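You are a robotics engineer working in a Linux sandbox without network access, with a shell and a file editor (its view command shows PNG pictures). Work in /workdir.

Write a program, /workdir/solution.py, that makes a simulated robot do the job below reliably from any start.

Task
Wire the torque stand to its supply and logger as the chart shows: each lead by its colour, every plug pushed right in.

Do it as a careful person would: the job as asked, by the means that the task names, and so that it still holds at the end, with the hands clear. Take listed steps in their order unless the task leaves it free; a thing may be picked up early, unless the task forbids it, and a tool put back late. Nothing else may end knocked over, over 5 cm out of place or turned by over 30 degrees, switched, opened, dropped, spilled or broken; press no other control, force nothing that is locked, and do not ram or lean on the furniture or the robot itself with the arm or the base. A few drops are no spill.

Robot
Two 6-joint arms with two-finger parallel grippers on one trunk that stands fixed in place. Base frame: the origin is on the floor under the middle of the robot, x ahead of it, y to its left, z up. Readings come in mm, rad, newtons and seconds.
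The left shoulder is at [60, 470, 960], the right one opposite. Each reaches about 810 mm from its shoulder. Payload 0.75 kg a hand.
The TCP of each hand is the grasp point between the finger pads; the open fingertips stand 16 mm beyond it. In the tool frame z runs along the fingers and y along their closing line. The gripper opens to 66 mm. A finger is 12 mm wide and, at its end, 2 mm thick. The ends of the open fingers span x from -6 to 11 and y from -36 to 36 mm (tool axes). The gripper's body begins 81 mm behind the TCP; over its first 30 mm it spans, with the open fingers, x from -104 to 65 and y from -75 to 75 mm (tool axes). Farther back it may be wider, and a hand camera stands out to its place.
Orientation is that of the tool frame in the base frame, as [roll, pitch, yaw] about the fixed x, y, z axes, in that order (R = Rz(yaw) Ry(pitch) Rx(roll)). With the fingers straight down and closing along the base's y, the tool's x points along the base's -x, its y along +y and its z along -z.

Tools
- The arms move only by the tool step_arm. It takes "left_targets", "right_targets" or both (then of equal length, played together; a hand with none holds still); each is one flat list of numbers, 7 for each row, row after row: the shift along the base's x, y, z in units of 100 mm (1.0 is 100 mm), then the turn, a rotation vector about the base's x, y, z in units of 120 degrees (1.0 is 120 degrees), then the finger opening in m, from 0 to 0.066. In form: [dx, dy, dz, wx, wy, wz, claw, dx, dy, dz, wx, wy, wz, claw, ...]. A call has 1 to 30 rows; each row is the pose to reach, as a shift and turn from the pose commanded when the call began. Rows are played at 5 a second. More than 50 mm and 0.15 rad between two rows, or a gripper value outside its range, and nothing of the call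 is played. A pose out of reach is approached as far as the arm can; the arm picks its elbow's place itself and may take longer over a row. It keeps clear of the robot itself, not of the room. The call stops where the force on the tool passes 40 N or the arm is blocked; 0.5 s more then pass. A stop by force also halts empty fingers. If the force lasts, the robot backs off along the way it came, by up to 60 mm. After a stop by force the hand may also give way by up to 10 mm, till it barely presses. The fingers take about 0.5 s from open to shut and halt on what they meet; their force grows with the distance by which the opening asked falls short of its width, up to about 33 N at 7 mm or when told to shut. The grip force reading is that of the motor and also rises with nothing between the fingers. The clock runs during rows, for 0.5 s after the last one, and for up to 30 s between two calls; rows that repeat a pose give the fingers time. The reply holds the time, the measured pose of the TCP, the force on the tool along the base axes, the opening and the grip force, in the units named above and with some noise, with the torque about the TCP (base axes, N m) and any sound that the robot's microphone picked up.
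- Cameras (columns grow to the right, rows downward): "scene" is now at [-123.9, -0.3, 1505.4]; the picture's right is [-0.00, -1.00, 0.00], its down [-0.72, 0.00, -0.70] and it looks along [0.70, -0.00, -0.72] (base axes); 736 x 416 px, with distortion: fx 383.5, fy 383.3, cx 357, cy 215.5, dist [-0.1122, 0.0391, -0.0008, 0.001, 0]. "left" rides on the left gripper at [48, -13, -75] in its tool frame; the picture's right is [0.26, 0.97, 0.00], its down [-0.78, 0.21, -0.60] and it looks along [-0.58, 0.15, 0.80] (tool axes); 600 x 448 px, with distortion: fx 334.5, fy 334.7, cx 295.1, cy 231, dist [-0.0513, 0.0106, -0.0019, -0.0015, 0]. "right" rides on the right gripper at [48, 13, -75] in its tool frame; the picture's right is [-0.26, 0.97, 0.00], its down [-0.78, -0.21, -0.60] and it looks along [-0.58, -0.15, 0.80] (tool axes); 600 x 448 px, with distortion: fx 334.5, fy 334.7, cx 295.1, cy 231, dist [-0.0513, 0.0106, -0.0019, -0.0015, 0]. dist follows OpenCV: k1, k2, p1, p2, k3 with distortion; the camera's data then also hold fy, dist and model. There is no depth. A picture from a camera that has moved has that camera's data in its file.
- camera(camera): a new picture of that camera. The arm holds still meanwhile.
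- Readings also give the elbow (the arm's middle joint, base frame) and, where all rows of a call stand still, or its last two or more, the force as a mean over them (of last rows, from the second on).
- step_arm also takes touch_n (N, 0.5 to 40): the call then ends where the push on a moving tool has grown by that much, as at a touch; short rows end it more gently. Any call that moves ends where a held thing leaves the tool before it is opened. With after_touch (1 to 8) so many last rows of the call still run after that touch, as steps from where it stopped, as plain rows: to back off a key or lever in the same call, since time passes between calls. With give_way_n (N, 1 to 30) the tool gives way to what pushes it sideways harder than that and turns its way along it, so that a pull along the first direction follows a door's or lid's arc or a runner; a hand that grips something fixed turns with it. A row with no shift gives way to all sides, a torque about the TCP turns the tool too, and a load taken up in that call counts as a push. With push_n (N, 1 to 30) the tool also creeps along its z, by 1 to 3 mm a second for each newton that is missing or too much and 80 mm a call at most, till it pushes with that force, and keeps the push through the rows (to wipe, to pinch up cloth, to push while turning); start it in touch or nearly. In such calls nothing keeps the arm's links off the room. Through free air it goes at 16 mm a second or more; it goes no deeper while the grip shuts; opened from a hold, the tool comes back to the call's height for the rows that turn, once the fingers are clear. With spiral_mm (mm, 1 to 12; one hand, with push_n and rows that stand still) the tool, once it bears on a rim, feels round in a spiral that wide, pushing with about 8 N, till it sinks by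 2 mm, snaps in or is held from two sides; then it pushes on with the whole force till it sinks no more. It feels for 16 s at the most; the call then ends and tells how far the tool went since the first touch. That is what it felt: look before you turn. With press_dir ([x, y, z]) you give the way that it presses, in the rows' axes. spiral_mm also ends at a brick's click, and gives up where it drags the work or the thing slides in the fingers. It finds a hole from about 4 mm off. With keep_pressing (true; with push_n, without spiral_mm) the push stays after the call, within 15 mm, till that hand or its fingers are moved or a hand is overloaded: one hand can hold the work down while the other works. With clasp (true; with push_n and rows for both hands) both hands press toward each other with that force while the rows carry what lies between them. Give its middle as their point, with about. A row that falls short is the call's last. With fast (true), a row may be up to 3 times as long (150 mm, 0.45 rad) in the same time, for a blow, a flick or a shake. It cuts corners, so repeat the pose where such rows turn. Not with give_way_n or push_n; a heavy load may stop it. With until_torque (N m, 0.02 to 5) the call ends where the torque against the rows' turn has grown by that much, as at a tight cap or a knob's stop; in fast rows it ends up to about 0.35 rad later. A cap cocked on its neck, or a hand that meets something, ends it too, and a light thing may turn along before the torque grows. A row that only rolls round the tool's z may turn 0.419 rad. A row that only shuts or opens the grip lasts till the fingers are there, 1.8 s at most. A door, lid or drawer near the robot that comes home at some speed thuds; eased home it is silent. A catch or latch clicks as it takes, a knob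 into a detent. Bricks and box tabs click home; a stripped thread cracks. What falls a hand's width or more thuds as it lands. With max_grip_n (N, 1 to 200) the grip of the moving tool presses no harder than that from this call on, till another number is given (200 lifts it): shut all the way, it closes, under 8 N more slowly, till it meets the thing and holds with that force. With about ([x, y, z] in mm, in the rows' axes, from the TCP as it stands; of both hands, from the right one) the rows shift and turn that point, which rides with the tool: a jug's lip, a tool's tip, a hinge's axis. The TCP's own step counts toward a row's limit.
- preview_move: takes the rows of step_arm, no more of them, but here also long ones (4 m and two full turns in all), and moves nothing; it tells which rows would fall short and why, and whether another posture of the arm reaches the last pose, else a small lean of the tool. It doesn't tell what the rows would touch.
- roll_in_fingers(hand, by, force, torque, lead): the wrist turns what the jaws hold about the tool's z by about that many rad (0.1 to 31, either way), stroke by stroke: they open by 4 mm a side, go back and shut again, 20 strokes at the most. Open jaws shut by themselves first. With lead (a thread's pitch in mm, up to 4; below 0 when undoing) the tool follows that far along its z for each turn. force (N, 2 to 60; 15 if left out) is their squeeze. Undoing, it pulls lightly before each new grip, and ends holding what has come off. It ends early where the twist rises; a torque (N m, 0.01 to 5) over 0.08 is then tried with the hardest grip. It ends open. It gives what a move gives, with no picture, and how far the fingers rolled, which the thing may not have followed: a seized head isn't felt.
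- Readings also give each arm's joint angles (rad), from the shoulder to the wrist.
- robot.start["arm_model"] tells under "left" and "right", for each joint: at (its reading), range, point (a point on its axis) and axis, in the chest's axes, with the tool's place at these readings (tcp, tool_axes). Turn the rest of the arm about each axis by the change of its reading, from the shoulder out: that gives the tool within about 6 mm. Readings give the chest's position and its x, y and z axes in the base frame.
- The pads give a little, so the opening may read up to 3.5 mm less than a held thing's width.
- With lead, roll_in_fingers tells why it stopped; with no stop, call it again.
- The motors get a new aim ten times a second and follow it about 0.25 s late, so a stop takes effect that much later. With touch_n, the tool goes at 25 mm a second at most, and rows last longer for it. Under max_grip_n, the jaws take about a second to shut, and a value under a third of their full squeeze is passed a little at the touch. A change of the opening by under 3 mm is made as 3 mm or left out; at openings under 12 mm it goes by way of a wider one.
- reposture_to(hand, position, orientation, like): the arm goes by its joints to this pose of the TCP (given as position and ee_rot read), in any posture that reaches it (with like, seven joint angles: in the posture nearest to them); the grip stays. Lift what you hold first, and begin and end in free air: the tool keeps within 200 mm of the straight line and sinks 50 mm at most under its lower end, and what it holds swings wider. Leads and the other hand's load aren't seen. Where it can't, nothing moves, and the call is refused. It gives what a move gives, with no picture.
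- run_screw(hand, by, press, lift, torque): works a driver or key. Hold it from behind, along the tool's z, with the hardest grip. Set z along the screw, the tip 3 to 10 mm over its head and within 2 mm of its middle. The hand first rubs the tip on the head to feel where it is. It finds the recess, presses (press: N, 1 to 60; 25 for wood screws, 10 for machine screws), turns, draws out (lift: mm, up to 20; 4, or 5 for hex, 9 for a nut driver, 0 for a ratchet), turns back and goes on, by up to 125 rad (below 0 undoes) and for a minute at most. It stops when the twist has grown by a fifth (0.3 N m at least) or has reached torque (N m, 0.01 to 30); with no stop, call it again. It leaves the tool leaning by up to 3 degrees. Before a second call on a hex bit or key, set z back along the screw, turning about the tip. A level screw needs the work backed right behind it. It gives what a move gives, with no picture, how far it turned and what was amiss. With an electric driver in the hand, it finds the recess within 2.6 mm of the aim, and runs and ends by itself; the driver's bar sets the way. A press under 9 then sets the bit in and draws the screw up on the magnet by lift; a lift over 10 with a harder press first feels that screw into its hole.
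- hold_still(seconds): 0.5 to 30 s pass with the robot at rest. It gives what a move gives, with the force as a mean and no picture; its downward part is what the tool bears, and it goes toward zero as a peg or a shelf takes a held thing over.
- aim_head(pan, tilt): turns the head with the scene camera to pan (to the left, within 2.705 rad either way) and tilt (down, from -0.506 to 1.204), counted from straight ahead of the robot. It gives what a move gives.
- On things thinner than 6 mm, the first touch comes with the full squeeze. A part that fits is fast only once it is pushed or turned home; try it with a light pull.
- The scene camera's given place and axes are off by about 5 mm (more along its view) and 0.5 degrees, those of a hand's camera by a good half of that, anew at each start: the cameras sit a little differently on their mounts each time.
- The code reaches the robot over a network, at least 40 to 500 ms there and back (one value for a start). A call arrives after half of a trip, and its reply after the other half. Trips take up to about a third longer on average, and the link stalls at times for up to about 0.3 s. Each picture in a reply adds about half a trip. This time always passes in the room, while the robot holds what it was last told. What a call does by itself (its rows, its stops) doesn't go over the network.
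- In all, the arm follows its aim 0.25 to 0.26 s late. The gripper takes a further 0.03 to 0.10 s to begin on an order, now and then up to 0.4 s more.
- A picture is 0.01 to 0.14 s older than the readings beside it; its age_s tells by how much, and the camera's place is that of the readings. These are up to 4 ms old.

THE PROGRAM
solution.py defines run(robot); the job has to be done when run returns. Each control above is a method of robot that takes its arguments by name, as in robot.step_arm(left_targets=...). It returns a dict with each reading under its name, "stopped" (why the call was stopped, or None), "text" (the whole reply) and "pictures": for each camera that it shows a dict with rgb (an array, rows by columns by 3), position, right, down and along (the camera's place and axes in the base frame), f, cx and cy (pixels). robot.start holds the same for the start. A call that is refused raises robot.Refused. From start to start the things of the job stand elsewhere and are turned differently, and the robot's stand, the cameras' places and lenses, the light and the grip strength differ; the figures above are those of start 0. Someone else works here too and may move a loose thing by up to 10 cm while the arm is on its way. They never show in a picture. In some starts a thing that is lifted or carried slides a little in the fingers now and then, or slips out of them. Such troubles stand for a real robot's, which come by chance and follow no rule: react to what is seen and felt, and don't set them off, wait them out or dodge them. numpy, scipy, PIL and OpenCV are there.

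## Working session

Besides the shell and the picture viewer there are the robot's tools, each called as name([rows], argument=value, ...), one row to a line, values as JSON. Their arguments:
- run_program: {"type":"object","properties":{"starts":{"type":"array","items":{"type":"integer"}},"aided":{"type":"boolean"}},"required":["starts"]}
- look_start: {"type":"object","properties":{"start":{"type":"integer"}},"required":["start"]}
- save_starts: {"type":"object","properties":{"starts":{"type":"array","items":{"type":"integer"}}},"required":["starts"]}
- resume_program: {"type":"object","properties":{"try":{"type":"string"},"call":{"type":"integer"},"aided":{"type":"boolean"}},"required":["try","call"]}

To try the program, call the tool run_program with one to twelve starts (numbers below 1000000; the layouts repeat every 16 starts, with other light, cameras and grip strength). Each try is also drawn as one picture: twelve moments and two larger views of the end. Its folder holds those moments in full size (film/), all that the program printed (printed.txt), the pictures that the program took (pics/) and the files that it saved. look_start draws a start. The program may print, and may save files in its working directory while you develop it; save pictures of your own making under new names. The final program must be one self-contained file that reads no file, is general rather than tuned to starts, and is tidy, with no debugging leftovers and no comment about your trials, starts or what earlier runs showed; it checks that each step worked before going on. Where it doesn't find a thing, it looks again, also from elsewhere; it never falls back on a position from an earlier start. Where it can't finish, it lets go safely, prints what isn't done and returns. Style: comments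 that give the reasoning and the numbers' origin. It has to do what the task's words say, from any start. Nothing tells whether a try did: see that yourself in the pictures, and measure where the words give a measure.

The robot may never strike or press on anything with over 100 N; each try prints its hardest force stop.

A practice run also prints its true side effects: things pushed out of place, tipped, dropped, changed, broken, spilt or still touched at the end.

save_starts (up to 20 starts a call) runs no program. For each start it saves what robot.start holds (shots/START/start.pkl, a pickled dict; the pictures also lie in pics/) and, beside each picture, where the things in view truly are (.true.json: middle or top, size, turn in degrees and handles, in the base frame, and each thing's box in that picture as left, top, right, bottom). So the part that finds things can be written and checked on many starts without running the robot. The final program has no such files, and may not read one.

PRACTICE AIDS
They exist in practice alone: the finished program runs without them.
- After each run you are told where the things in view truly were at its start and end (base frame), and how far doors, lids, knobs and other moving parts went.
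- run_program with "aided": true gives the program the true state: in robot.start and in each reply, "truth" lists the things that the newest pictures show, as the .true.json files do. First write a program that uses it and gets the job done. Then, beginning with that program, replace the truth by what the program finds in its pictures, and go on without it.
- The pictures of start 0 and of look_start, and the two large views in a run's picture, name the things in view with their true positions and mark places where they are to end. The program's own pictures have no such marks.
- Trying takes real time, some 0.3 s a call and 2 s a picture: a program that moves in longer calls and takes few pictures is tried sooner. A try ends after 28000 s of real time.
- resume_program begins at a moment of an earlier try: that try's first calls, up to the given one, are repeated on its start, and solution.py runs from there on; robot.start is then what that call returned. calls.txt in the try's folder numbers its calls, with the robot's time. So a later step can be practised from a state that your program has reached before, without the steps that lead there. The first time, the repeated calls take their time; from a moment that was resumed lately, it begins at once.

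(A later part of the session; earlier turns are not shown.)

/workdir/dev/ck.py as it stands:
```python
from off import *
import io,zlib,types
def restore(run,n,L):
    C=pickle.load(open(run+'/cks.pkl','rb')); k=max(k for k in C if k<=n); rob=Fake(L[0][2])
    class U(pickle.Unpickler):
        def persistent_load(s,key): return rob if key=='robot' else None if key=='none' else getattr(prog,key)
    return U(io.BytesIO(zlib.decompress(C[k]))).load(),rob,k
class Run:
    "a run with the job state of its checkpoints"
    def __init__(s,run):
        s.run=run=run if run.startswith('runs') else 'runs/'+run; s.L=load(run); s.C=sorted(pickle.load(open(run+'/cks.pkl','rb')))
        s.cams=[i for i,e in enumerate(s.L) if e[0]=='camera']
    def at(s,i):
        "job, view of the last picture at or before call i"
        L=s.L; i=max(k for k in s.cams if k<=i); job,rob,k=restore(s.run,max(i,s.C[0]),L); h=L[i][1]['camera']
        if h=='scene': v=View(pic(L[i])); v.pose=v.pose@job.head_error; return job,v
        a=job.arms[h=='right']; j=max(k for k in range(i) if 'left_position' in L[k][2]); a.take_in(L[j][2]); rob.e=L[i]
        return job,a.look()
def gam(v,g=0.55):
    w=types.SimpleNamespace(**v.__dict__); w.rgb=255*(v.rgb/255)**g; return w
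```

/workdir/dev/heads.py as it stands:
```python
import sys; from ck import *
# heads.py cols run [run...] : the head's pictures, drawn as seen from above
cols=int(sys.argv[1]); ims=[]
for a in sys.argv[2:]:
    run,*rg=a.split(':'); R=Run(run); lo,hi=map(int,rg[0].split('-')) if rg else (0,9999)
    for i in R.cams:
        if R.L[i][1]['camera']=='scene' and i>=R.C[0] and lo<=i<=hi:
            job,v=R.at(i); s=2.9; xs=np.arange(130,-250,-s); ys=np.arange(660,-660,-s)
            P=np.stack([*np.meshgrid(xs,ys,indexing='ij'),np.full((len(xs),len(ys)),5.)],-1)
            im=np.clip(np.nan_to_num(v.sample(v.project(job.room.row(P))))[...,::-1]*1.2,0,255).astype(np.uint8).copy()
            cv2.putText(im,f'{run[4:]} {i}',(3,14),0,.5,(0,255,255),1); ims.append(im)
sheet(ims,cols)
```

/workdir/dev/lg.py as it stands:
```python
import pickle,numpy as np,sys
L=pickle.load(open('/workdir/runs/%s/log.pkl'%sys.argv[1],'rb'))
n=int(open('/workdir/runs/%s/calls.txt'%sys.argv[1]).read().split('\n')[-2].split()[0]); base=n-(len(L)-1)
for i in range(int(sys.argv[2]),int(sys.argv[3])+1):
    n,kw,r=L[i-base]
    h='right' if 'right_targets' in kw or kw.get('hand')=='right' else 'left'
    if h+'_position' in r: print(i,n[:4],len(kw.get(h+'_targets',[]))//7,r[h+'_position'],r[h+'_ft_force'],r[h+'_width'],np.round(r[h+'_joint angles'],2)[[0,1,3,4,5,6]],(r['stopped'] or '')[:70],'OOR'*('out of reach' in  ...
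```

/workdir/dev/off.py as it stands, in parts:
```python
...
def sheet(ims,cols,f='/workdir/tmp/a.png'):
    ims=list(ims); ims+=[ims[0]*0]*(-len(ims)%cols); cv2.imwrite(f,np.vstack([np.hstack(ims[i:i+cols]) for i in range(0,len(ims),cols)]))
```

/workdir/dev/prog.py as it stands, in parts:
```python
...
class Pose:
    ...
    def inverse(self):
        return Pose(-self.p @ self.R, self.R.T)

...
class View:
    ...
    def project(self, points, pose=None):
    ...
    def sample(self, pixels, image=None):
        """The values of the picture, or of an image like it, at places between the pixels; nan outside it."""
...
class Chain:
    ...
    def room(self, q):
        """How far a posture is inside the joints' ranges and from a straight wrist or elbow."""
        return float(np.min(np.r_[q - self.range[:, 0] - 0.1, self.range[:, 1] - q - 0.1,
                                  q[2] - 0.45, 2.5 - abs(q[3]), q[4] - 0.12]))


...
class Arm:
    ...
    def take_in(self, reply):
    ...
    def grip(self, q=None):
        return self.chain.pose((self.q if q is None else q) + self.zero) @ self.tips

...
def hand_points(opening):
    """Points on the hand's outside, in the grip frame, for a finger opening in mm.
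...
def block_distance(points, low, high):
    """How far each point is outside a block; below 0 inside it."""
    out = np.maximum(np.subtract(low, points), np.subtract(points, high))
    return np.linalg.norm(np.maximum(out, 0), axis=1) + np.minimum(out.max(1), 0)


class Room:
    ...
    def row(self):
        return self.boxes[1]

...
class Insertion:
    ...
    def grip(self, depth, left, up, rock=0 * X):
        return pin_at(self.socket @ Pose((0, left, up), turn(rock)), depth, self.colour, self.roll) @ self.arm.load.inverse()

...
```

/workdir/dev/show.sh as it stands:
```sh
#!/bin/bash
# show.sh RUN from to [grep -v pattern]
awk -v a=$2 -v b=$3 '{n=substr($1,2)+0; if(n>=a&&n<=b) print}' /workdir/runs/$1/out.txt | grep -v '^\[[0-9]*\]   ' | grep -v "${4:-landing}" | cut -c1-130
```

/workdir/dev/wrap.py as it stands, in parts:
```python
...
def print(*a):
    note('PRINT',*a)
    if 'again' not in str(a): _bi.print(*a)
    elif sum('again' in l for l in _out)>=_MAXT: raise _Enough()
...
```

View /workdir/tmp/b.png

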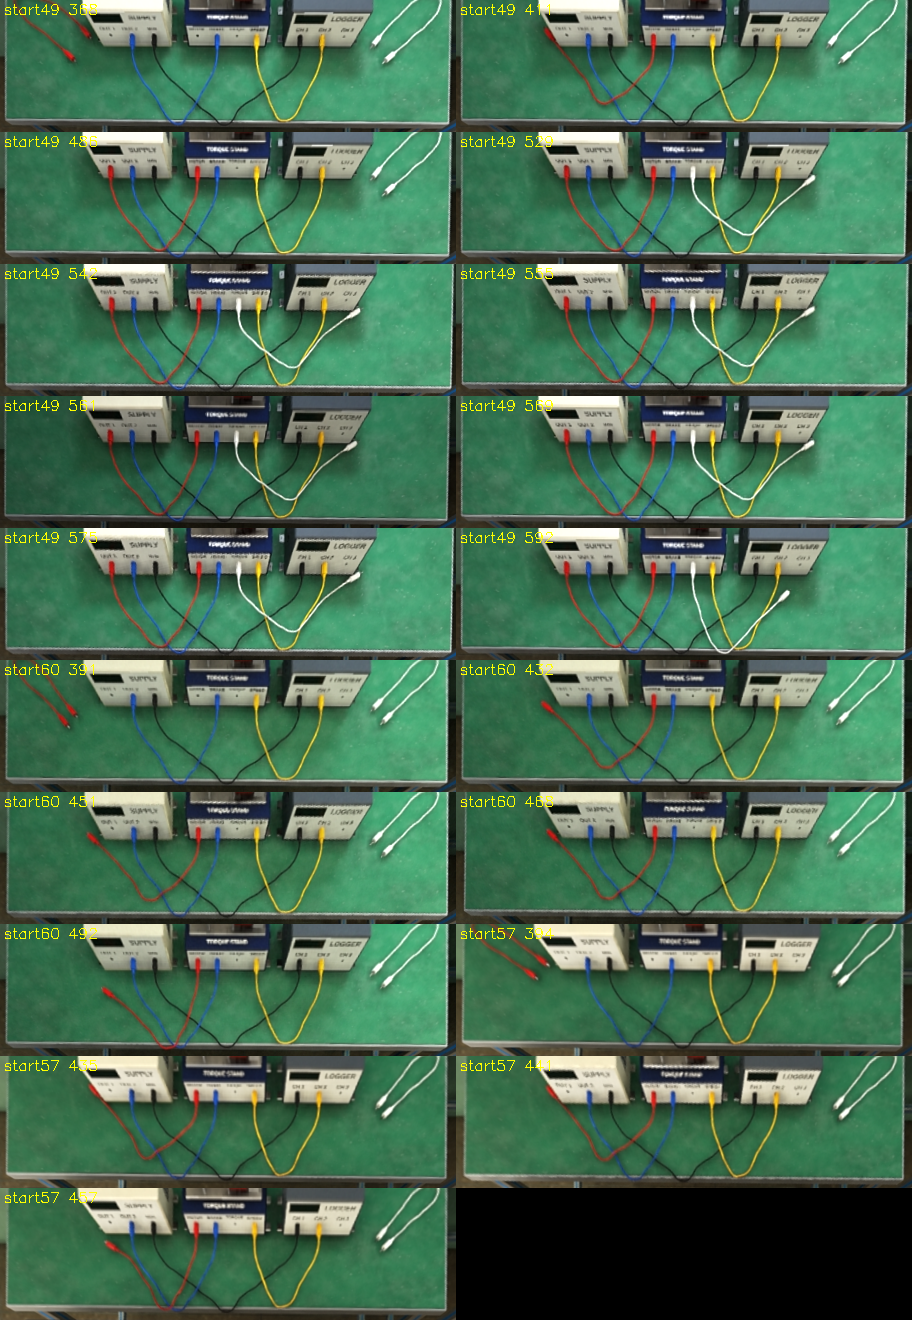

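View /workdir/tmp/a.png

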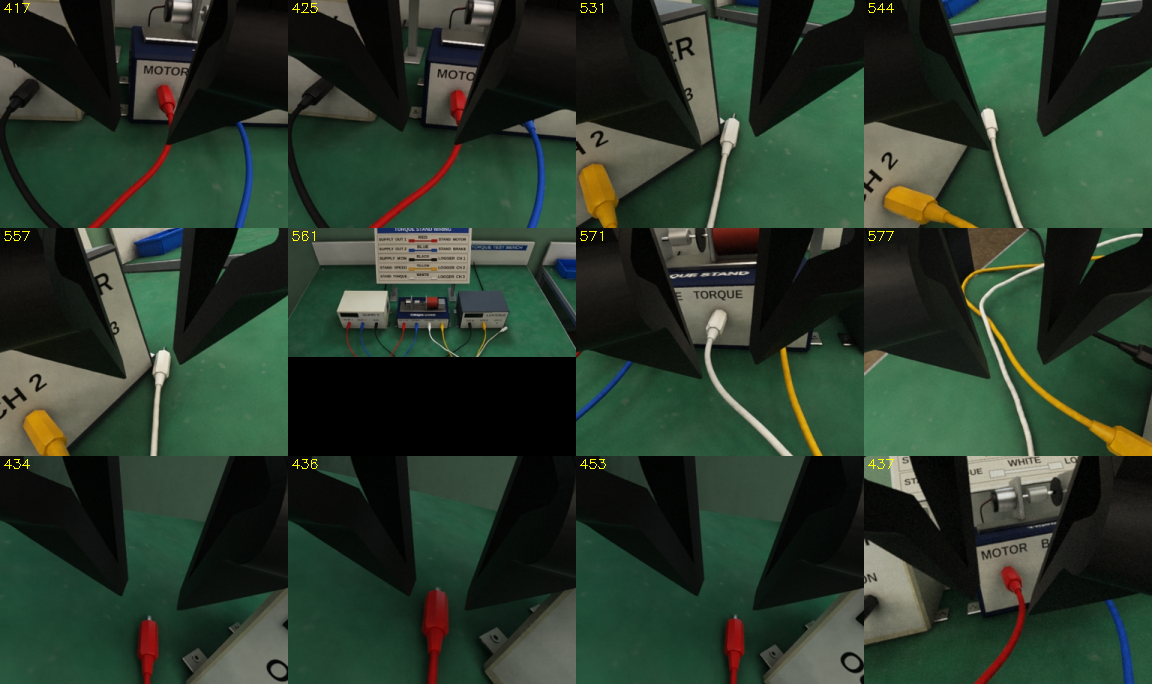

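```bash
cd /workdir; dev/show.sh 031_start49 529 592 'landing'; dev/show.sh 031_start60 432 492 'landing'; python3 dev/lg.py 031_start49 530 539;  python3 dev/lg.py 031_start60 436 445; grep -h "\] cord" runs/031*/out.txt | awk '{print $3}' | sort -n | tr '\n' ' '
```

```text
[529] == fetch white right [ -35. -332.    2.] 52.81 [-108.91 -290.02    2.  ]
[535] cord 0.00 [1.52 0.68 0.63] [-0.08 -0.61  3.36] moved [ 2.5  -5.92 -0.73] [ 0.54  8.82 47.03] z [ 0.14  0.05 -0.99]
[535] PRINT the fingers missed the white cord or caught more than it; looking again
[537] STOPPED stopped in row 1 (right hand): the force on the tool passed its limit at 40 N (the readings are from after the stop)
[542] == fetch white right [ -53. -308.    2.] 84.41 [-126.91 -266.02    2.  ]
[548] cord 0.00 [-0.03  0.1  -1.2 ] [-0.24  0.53  1.34] moved [-17.37   7.21  -1.46] [ 16.46   4.99 -30.89] z [ 0.15  0.   -0.99]
[548] PRINT the fingers missed the white cord or caught more than it; looking again
[555] == fetch white right [ -27. -324.    2.] 62.61 [-100.91 -282.02    2.  ]
[557] PRINT the right hand can't get at the white cord; looking again
[561] == fetch white right [ -67. -282.    2.] 112.09 [-110.02 -208.69    2.  ]
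[564] PRINT the right hand can't get at the white cord; looking again
[569] == white right LOGGER CH 3 [-67.  -40.    6.5] -156.00
[571] PRINT no white plug where one was seen; looking again
[575] == fetch white right [ -87. -262.    2.] 148.43 [-130.02 -188.69    2.  ]
[581] cord 2.60 [ 0.56 -0.11 -0.02] [0.96 0.93 2.3 ] moved [2.1  2.38 0.  ] [0.  0.  3.2] z [ 0.  0. -1.]
[592] == white right LOGGER CH 3 [ -65.  -292.     6.5] -48.00
[432] == red left SUPPLY OUT 1 [ -3.  398.    6.5] 48.00
[434] hover [-3.53 -0.76  0.  ] 0.18 (0.48, -0.3, -0.2, False)
[436] near [ 0.32 -0.3  -0.93] 1.00 z 6.22 offset 0
[439] down [0.71 0.43 1.66] [-5.34  1.9   4.53]
[442] shut 10.10
[442] PRINT the fingers missed the red plug or caught a cord with it; looking again
[451] == red left SUPPLY OUT 1 [ -4.74 394.82   6.5 ] 48.18
[453] hover [ 1.26 -6.82  0.  ] -2.17 (0.48, -0.3, -0.2, False)
[455] near [ 0.05 -0.5  -0.63] 0.99 z 6.51 offset 0
[458] down [ 1.89 -0.25  3.74] [-12.46   5.02  10.63]
[461] shut 0.00
[461] PRINT the fingers missed the red plug or caught a cord with it; looking again
[468] == red left SUPPLY OUT 1 [  7.  384.    6.5] 42.00
[471] hover [1.75 2.66 0.  ] 3.86 (0.38, 0.3, 0.0, True)
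[473] near [-0.31  0.29 -0.05] 0.98 z 5.93 offset 30
[477] down [1.94 2.26 1.35] [-1.25 -0.24  1.96]
[480] shut 12.20
[482] slid? 0.45 0.69
[482] load [-4.02  0.43 -2.59] [ 9.83  1.02 -1.51] 0.69 SLID 12.20
[482] rest at [-68.5  361.26   6.5 ] 59.52 0.00
[492] == red left SUPPLY OUT 1 [-67.  350.    6.5] 54.00
530 step 17 [420.6, -321.5, 821.4] [-0.2, -0.5, 1.4] 26.7 [ 0.51  0.3   2.09 -0.4   0.61  1.35]  
532 step 20 [442.6, -339.7, 788.7] [-3.5, -0.8, 0.4] 14.9 [0.32 0.41 2.02 0.03 0.55 0.02]  
533 step 12 [446.0, -337.9, 762.1] [-4.1, -1.4, 1.7] 14.9 [0.32 0.48 2.   0.04 0.48 0.01]  
534 step 3 [447.3, -337.3, 760.1] [-0.5, -0.3, 3.6] 14.9 [0.32 0.49 2.   0.04 0.47 0.01]  
535 step 5 [447.5, -336.8, 760.0] [0.9, -1.1, 3.4] 0.0 [0.32 0.49 2.   0.03 0.47 0.02]  
536 step 3 [447.6, -336.8, 760.1] [-2.1, -1.1, 0.2] 0.0 [0.32 0.49 2.   0.03 0.47 0.02]  
537 step 5 [446.9, -335.8, 760.6] [-0.4, 0.5, 0.2] 21.8 [0.33 0.49 2.   0.03 0.47 0.02] stopped in row 1 (right hand): the force on the tool passed its limit  
538 step 4 [441.0, -338.5, 792.4] [4.9, 1.7, -3.4] 26.7 [0.32 0.39 2.02 0.03 0.55 0.02]  
539 step 17 [247.5, -480.7, 1077.2] [3.0, -1.3, 2.8] 26.7 [-0.05 -0.56  2.03 -0.    1.68 -0.05]  
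437 step 5 [460.7, 420.3, 783.1] [-2.6, 0.0, 2.7] 22.7 [ 0.25  0.38  2.27 -1.6   0.26  2.61]  
438 step 9 [472.7, 422.3, 768.0] [-3.4, 0.2, 3.0] 22.7 [ 0.24  0.45  2.23 -1.76  0.26  2.75]  
439 step 3 [473.4, 422.7, 767.2] [-6.2, 2.4, 4.4] 22.7 [ 0.24  0.45  2.23 -1.78  0.27  2.77]  
440 step 5 [472.9, 422.6, 767.0] [-10.5, 3.2, 9.3] 15.8 [ 0.24  0.45  2.23 -1.75  0.27  2.76]  
441 step 3 [473.4, 422.4, 767.1] [-12.4, 4.5, 8.3] 15.8 [ 0.24  0.45  2.23 -1.76  0.27  2.76]  
442 step 5 [476.1, 422.3, 768.4] [-4.7, 0.0, 5.5] 10.1 [ 0.24  0.45  2.22 -1.76  0.26  2.76]  
443 step 4 [478.9, 421.5, 768.8] [-9.2, 1.1, 9.9] 9.7 [ 0.24  0.46  2.22 -1.81  0.27  2.81]  
444 step 3 [478.9, 421.5, 768.8] [-1.6, 0.7, 1.3] 10.1 [ 0.24  0.46  2.22 -1.81  0.27  2.81]  
445 step 5 [478.6, 421.4, 768.7] [-1.2, 0.0, 2.7] 27.0 [ 0.24  0.46  2.22 -1.8   0.27  2.8 ]  
0.00 0.00 0.00 2.00 2.00 2.00 2.00 2.20 2.20 2.20 2.30 2.40 2.40 2.40 2.40 2.50 2.50 2.50 2.50 2.60 2.60 2.60 2.60 2.60 2.60 2.60 2.70 2.70 2.70 2.80 2.90 2.90 2.90 3.00 3.00 3.00 3.00 3.10 
```

```bash
cd /workdir; cat > dev/c9.py <<'E'
from ck import *
R=Run('031_start49'); job,v=R.at(531); arm=job.arms[1]; room=job.room
for i in (534,535,537,547):
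    arm.take_in(R.L[i][2]); g=room.boxes[2].inverse()@arm.grip(); print(i,g.p,g.R.T)
    P=hand_points(27); d=block_distance(g(P),(0,-100,-50),(150,100,113)); k=np.argsort(d)[:3]; print(P[k],d[k],g(P[k]))
print(R.L[537][2]['text'][:1500])
E
PYTHONPATH=$PYTHONPATH:dev python3 dev/c9.py; grep -l "passed its limit" runs/0[23]*/out.txt | while read f; do grep -H -B2 "passed its limit" $f | cut -c1-150; done | tail -50
```

```text
534 [-29.5  -78.19   1.98] [[-0.93 -0.35 -0.15]
 [-0.35  0.94  0.  ]
 [ 0.14  0.06 -0.99]]
[[-29.  -31.5 -70. ]
 [-29.  -22.5 -70. ]
 [-18.  -31.5 -36. ]] [2.26 4.8  7.77] [[  -1.65 -101.54   75.55]
 [  -4.8   -93.11   75.57]
 [  -6.96 -103.46   40.26]]
535 [-29.24 -77.72   1.87] [[-0.93 -0.34 -0.16]
 [-0.35  0.94 -0.  ]
 [ 0.15  0.05 -0.99]]
[[-29.  -31.5 -70. ]
 [-29.  -22.5 -70. ]
 [-18.  -31.5 -36. ]] [1.93 4.77 7.48] [[  -1.63 -101.03   75.55]
 [  -4.77  -92.59   75.55]
 [  -6.85 -102.99   40.25]]
537 [-29.84 -76.76   2.48] [[-0.93 -0.35 -0.15]
 [-0.35  0.94 -0.  ]
 [ 0.15  0.05 -0.99]]
[[-29.  -31.5 -70. ]
 [-29.  -22.5 -70. ]
 [-18.  -31.5 -36. ]] [2.12 5.27 7.63] [[  -2.12  -99.98   76.14]
 [  -5.27  -91.55   76.13]
 [  -7.37 -101.97   40.85]]
547 [-68.29 -41.21   0.94] [[-0.01  1.    0.  ]
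 [ 0.99  0.01  0.15]
 [ 0.15  0.   -0.99]]
[[-26.   75.  -97. ]
 [-16.8  75.  -97. ]
 [ -7.6  75.  -97. ]] [8.7  8.75 8.81] [[ -8.7  -67.23 108.09]
 [ -8.75 -58.03 108.12]
 [ -8.81 -48.83 108.16]]
time: 1022.9
left_position: [249.2, 479.5, 1080.3]
left_ee_rot: [3.138, 0.0, -3.142]
left_ft_force: [-0.3, 1.3, 0.4]
left_mean force: [-0.35, 0.43, 0.77]
left_ft_torque: [-0.01, 0.05, -0.01]
left_width: 26.7
left_grasp_force: 0.1
left_joint angles: [-0.049, -0.56, 0.0, 2.016, -0.003, 1.684, -0.049]
left_elbow: [-48.7, 465.1, 1246.1]
right_position: [446.9, -335.8, 760.6]
right_ee_rot: [3.119, 0.176, -2.864]
right_ft_force: [-0.4, 0.5, 0.2]
right_mean force: [-2.13, -0.38, 1.85]
right_ft_torque: [0.01, 0.0, 0.01]
right_width: 21.8
right_grasp_force: 0.0
right_joint angles: [0.326, 0.49, 0.0, 2.005, 0.033, 0.469, 0.019]
right_elbow: [243.0, -408.1, 1197.0]
right joints allow a turn about the tool's z of: [2.967, -2.967]
chest position: [0.0, 0.1, 960.1]
chest axes: [[1.0, 0.0, 0.0], [0.0, 1.0, 0.0], [0.0, 0.0, 1.0]]
head pan, tilt: [0.002, 0.852]
stops so far: 1, the hardest at 40 N
stopped in row 1 (right hand): the force on the tool passed its limit at 40 N (the readings are from after the stop); the commanded pose is now the measured one
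runs/024_start3/out.txt-[444] near [ 2.4  -1.87  0.17] 0.63 z 8.05 offset -12
runs/024_start3/out.txt-[448] down [ 2.16 -0.06  3.57] [-2.16 -3.42  3.46]
runs/024_start3/out.txt:[449] STOPPED stopped in row 2 (right hand): the force on the tool passed its limit at 52 N (the readings are from after the s
--
runs/024_start3/out.txt-[572] PRINT the yellow plug doesn't go into STAND SPEED; laying it down again
runs/024_start3/out.txt-[572] rest at [ -62.  -125.     6.5] -0.13 0.00
runs/024_start3/out.txt:[573] STOPPED stopped in row 5 (right hand): the force on the tool passed its limit at 48 N (the readings are from after the s
runs/024_start3/out.txt:[573] PRINT the right arm was stopped: stopped in row 5 (right hand): the force on the tool passed its limit at 48 N (the read
runs/027_start12/out.txt-[359] press 35 [ 7.4  -2.2   2.75] [-33.31  -2.05   0.73] 11.80
runs/027_start12/out.txt-[360] press 35 [ 7.92 -2.2   2.66] [-39.1   -0.56   0.94] 11.80
runs/027_start12/out.txt:[361] STOPPED stopped in row 3 (left hand): the force on the tool passed its limit at 40 N (the readings are from after the s
runs/027_start7/out.txt-[619] press 26 [ 9.3  -1.06  0.73] [-30.37  -8.     2.84] 12.20
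runs/027_start7/out.txt-[620] press 29 [ 9.3  -1.06  0.73] [-30.56  -4.     1.94] 12.20
runs/027_start7/out.txt:[621] STOPPED stopped in row 3 (right hand): the force on the tool passed its limit at 40 N (the readings are from after the s
runs/028_start11/out.txt-[263] press 32 [ 8.33 -0.78  0.6 ] [-33.52  -1.33   5.23] 5.70
runs/028_start11/out.txt-[264] press 35 [ 9.36 -0.73  1.  ] [-38.16  -3.61   6.98] 5.70
runs/028_start11/out.txt:[265] STOPPED stopped in row 3 (right hand): the force on the tool passed its limit at 40 N (the readings are from after the 
--
runs/028_start11/out.txt-[285] TEXT heard: snap
runs/028_start11/out.txt-[285] press 35 [13.31 -1.01  2.57] [-34.33  -1.88   3.03] 5.70
runs/028_start11/out.txt:[286] STOPPED stopped in row 3 (right hand): the force on the tool passed its limit at 40 N (the readings are from after the 
runs/028_start5/out.txt-[329] TEXT heard: snap
runs/028_start5/out.txt-[329] press 29 [13.47 -0.83  2.61] [-30.47   0.03   3.32] 6.20
runs/028_start5/out.txt:[330] STOPPED stopped in row 3 (right hand): the force on the tool passed its limit at 40 N (the readings are from after the s
runs/031_start49/out.txt-[535] cord 0.00 [1.52 0.68 0.63] [-0.08 -0.61  3.36] moved [ 2.5  -5.92 -0.73] [ 0.54  8.82 47.03] z [ 0.14  0.05 -0.99]
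runs/031_start49/out.txt-[535] PRINT the fingers missed the white cord or caught more than it; looking again
runs/031_start49/out.txt:[537] STOPPED stopped in row 1 (right hand): the force on the tool passed its limit at 40 N (the readings are from after the 
```

```bash
cd /workdir; cat > dev/c9.py <<'E'
from ck import *
ims=[]
for run,i,y0 in (('031_start60',434,380),('031_start57',437,135),('031_start49',571,-135)):
    R=Run(run); job,v=R.at(i); s=0.4; xs=np.arange(170,-20,-s); ys=np.arange(y0+50,y0-50,-s)
    P=np.stack([*np.meshgrid(xs,ys,indexing='ij'),np.full((len(xs),len(ys)),1.5)],-1)
    im=np.clip(np.nan_to_num(v.sample(v.project(job.room.row(P))))[...,::-1]*1.6,0,255).astype(np.uint8).copy()
    for x in range(0,170,20): cv2.putText(im,'-%d'%x,(0,int((170-x)/s)+4),0,.4,(0,255,255),1)
    for y in range(y0-40,y0+41,20): cv2.putText(im,'|%d'%y,(int((y0+50-y)/s)-2,470),0,.35,(0,255,255),1)
    ims.append(im)
sheet(ims,3,'/workdir/tmp/b.png')
E
PYTHONPATH=$PYTHONPATH:dev python3 dev/c9.py; PYTHONPATH=$PYTHONPATH:dev python3 dev/heads.py 2 030_start54:230-330 031_start51:105-170 031_start52:96-107; python3 -c "
import cv2,numpy as np
a=cv2.imread('tmp/a.png');b=cv2.imread('tmp/b.png');b=np.pad(b,((0,0),(0,a.shape[1]-b.shape[1]),(0,0)));cv2.imwrite('tmp/a.png',np.vstack([b,a]))"; dev/show.sh 031_start51 122 160; dev/show.sh 031_start52 96 120
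```

```text
[122] == lay yellow right [ -23. -348.    2.] 239.83 40.84 -79.13 5
[126] STOPPED stopped in row 12 (right hand): the force on the tool changed by as much as was asked; the commanded pose now lies o
[128] cord 0.00 [3.22 0.08 6.47] [-14.59  -4.28  21.05] moved [-0.59 -3.27 -0.73] [ -1.8    8.42 -11.68] z [ 0.15  0.02 -0.99]
[128] PRINT the fingers missed the yellow cord or caught more than it; looking again
[135] == lay yellow right [ -23. -356.    2.] 238.76 25.73 -80.15 5
[139] PRINT something is in the way beside the yellow cord; looking again
[146] == lay yellow right [ -49. -340.    2.] 214.40 -65.00 -83.32 5
[152] cord 2.00 [ 1.89 -0.16 -0.27] [0.97 1.24 4.31] moved [1.94 4.1  0.51] [ 6.1  -6.06 -5.44] z [ 0.39 -0.23 -0.89]
[96] == lay blue left [-43. 446.   2.] 251.73 63.09 85.79 5
[100] PRINT something is in the way beside the blue cord; looking again
[107] == lay blue left [-11. 436.   2.] 240.83 -75.69 88.83 5
[113] cord 3.10 [-0.93  0.14 -0.03] [-4.36  1.21 12.64] moved [ 0.85 -8.41  0.75] [-8.45 -1.6  -7.1 ] z [ 0.02 -0.15 -0.99]
```

View /workdir/tmp/a.png

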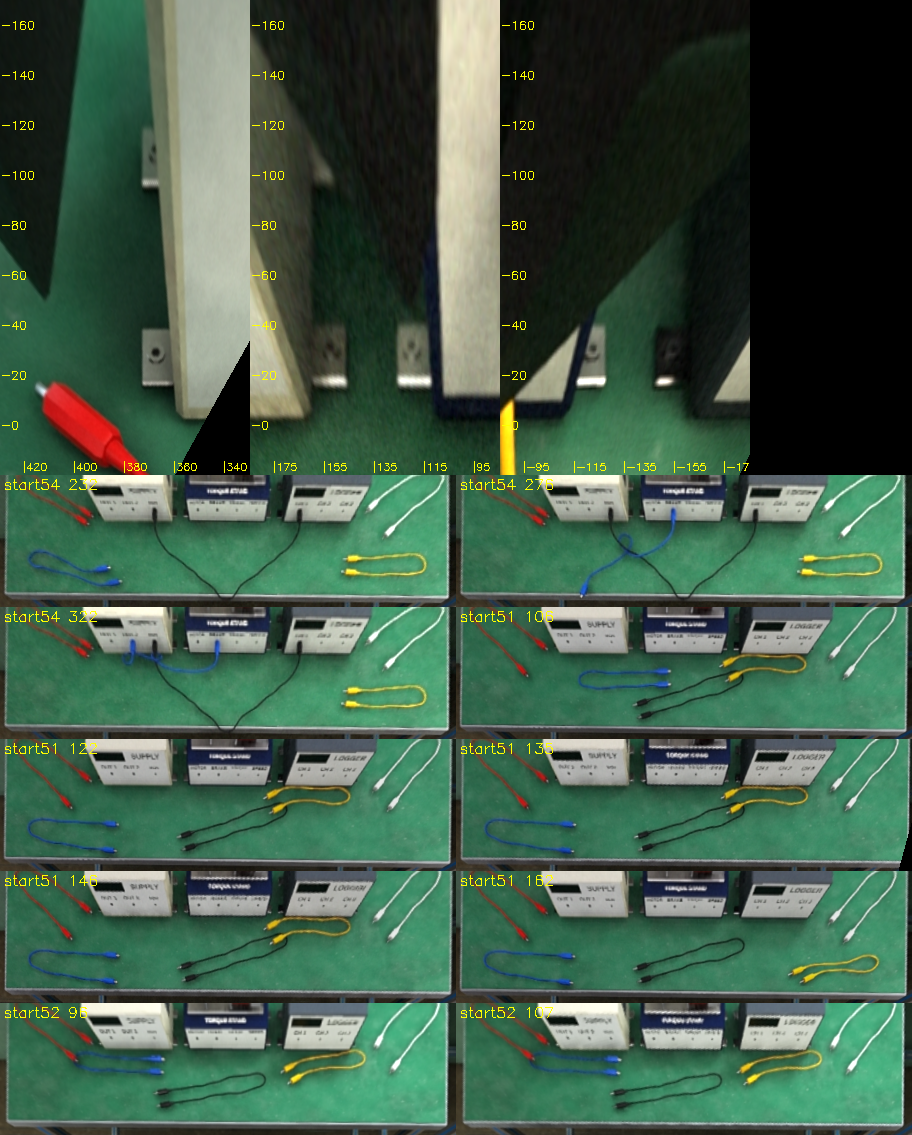

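```bash
cd /workdir; cat > dev/c9.py <<'E'
from ck import *
np.set_printoptions(precision=1)
for run,h,calls in (('031_start51',1,(126,127,139,151)),('031_start60',0,(439,440,441,458,459,460)),('031_start52',0,(100,))):
    R=Run(run); job,v=R.at(calls[0]); arm=job.arms[h]; room=job.room
    for i in calls:
        arm.take_in(R.L[i][2]); g=room.boxes[2*h].inverse()@arm.grip()
        P=hand_points(arm.width); d=block_distance(g(P),(0,-100,-50),(150,100,113)); k=np.argmin(d)
        s=-1 if h else 1
        print(run,i,arm.force,arm.width,'at',g.p,'near',P[k],round(d[k],1),g(P[k]),'corner in grip',g.inverse()([(0,100*s,113),(0,100*s,80)]).ravel(),R.L[i][2][arm.hand+'_ft_torque'])
E
PYTHONPATH=$PYTHONPATH:dev python3 dev/c9.py
```

```text
031_start51 126 [-12.   -1.4  11.7] 15.1 at [-22.3 -90.3   8.1] near [-29.   -4.9 -70. ] 4.1 [ -4.1 -93.2  81.8] corner in grip [ -37.1  -12.2 -100.3  -32.   -12.2  -67.7] [-0.04, -0.92, -0.06]
031_start51 127 [-13.5  -2.5  18. ] 15.1 at [-20.  -89.9   7.7] near [-29.   -4.9 -70. ] 2.6 [ -2.6 -93.2  81.6] corner in grip [ -36.1  -11.8 -100.7  -30.6  -11.9  -68.2] [0.06, -1.51, -0.13]
031_start51 139 [-9.2 -0.8  8.8] 15.0 at [-22.9 -89.7   8.1] near [-29.   -4.9 -70. ] 5.1 [ -5.1 -93.9  81.8] corner in grip [ -38.7  -11.2 -100.1  -33.4  -11.4  -67.5] [-0.05, -0.63, 0.0]
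031_start51 151 [-0.1  0.7  5. ] 15.0 at [-40.6 -75.    3.7] near [-26.  75. -97.] 10.3 [-10.3 -21.1 112.8] corner in grip [-87.6  29.5 -75.3 -73.4  24.4 -46. ] [-0.04, 0.02, -0.06]
031_start60 439 [-5.3  1.9  4.5] 22.7 at [ -4.8 135.6   8.2] near [-16.8 -75.  -97. ] 7.5 [ -2.5  82.5 120. ] corner in grip [-26.6 -61.1 -88.5 -11.9 -51.2 -60.6] [-0.39, -0.15, -0.22]
031_start60 440 [-9.7  3.1  8.1] 15.8 at [ -5.1 135.5   8.1] near [-16.8 -75.  -97. ] 7.3 [ -2.3  82.6 120. ] corner in grip [-26.5 -61.1 -88.6 -11.9 -51.2 -60.7] [-0.65, -0.77, -0.48]
031_start60 441 [-11.6   3.8   8.4] 15.8 at [ -4.7 135.3   8.2] near [-16.8 -75.  -97. ] 7.4 [ -2.2  82.4 120. ] corner in grip [-26.5 -60.8 -88.6 -11.9 -51.  -60.7] [-0.66, -0.84, -0.49]
031_start60 458 [-12.5   5.   10.6] 23.0 at [  2.  131.7  10.3] near [  5.2 -29.5 -36. ] 5.8 [ -4.5 103.7  47.3] corner in grip [-24.4 -54.7 -89.2  -9.8 -44.7 -61.4] [-1.06, -1.09, -0.78]
031_start60 459 [-12.    4.8  10.2] 15.8 at [  3.  131.1  10.5] near [ -7.6 -75.  -97. ] 6.4 [ -3.8  72.3 118.2] corner in grip [-25.  -53.9 -89.2 -10.1 -43.8 -61.5] [-0.77, -1.05, -0.6]
031_start60 460 [-17.8   5.   16.8] 15.8 at [  2.8 131.1  10.3] near [ -7.6 -75.  -97. ] 6.1 [ -3.4  72.4 118. ] corner in grip [-24.8 -53.8 -89.5 -10.  -43.8 -61.7] [-1.29, -1.51, -0.86]
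031_start52 100 [-2.3 -3.2 12.3] 15.0 at [-48.2 170.    7.9] near [ 52. -36. -82.] 28.6 [-26.4 110.8  90.1] corner in grip [  56.3  -64.5 -104.6   56.5  -64.1  -71.6] [-0.04, 0.12, -0.06]
```

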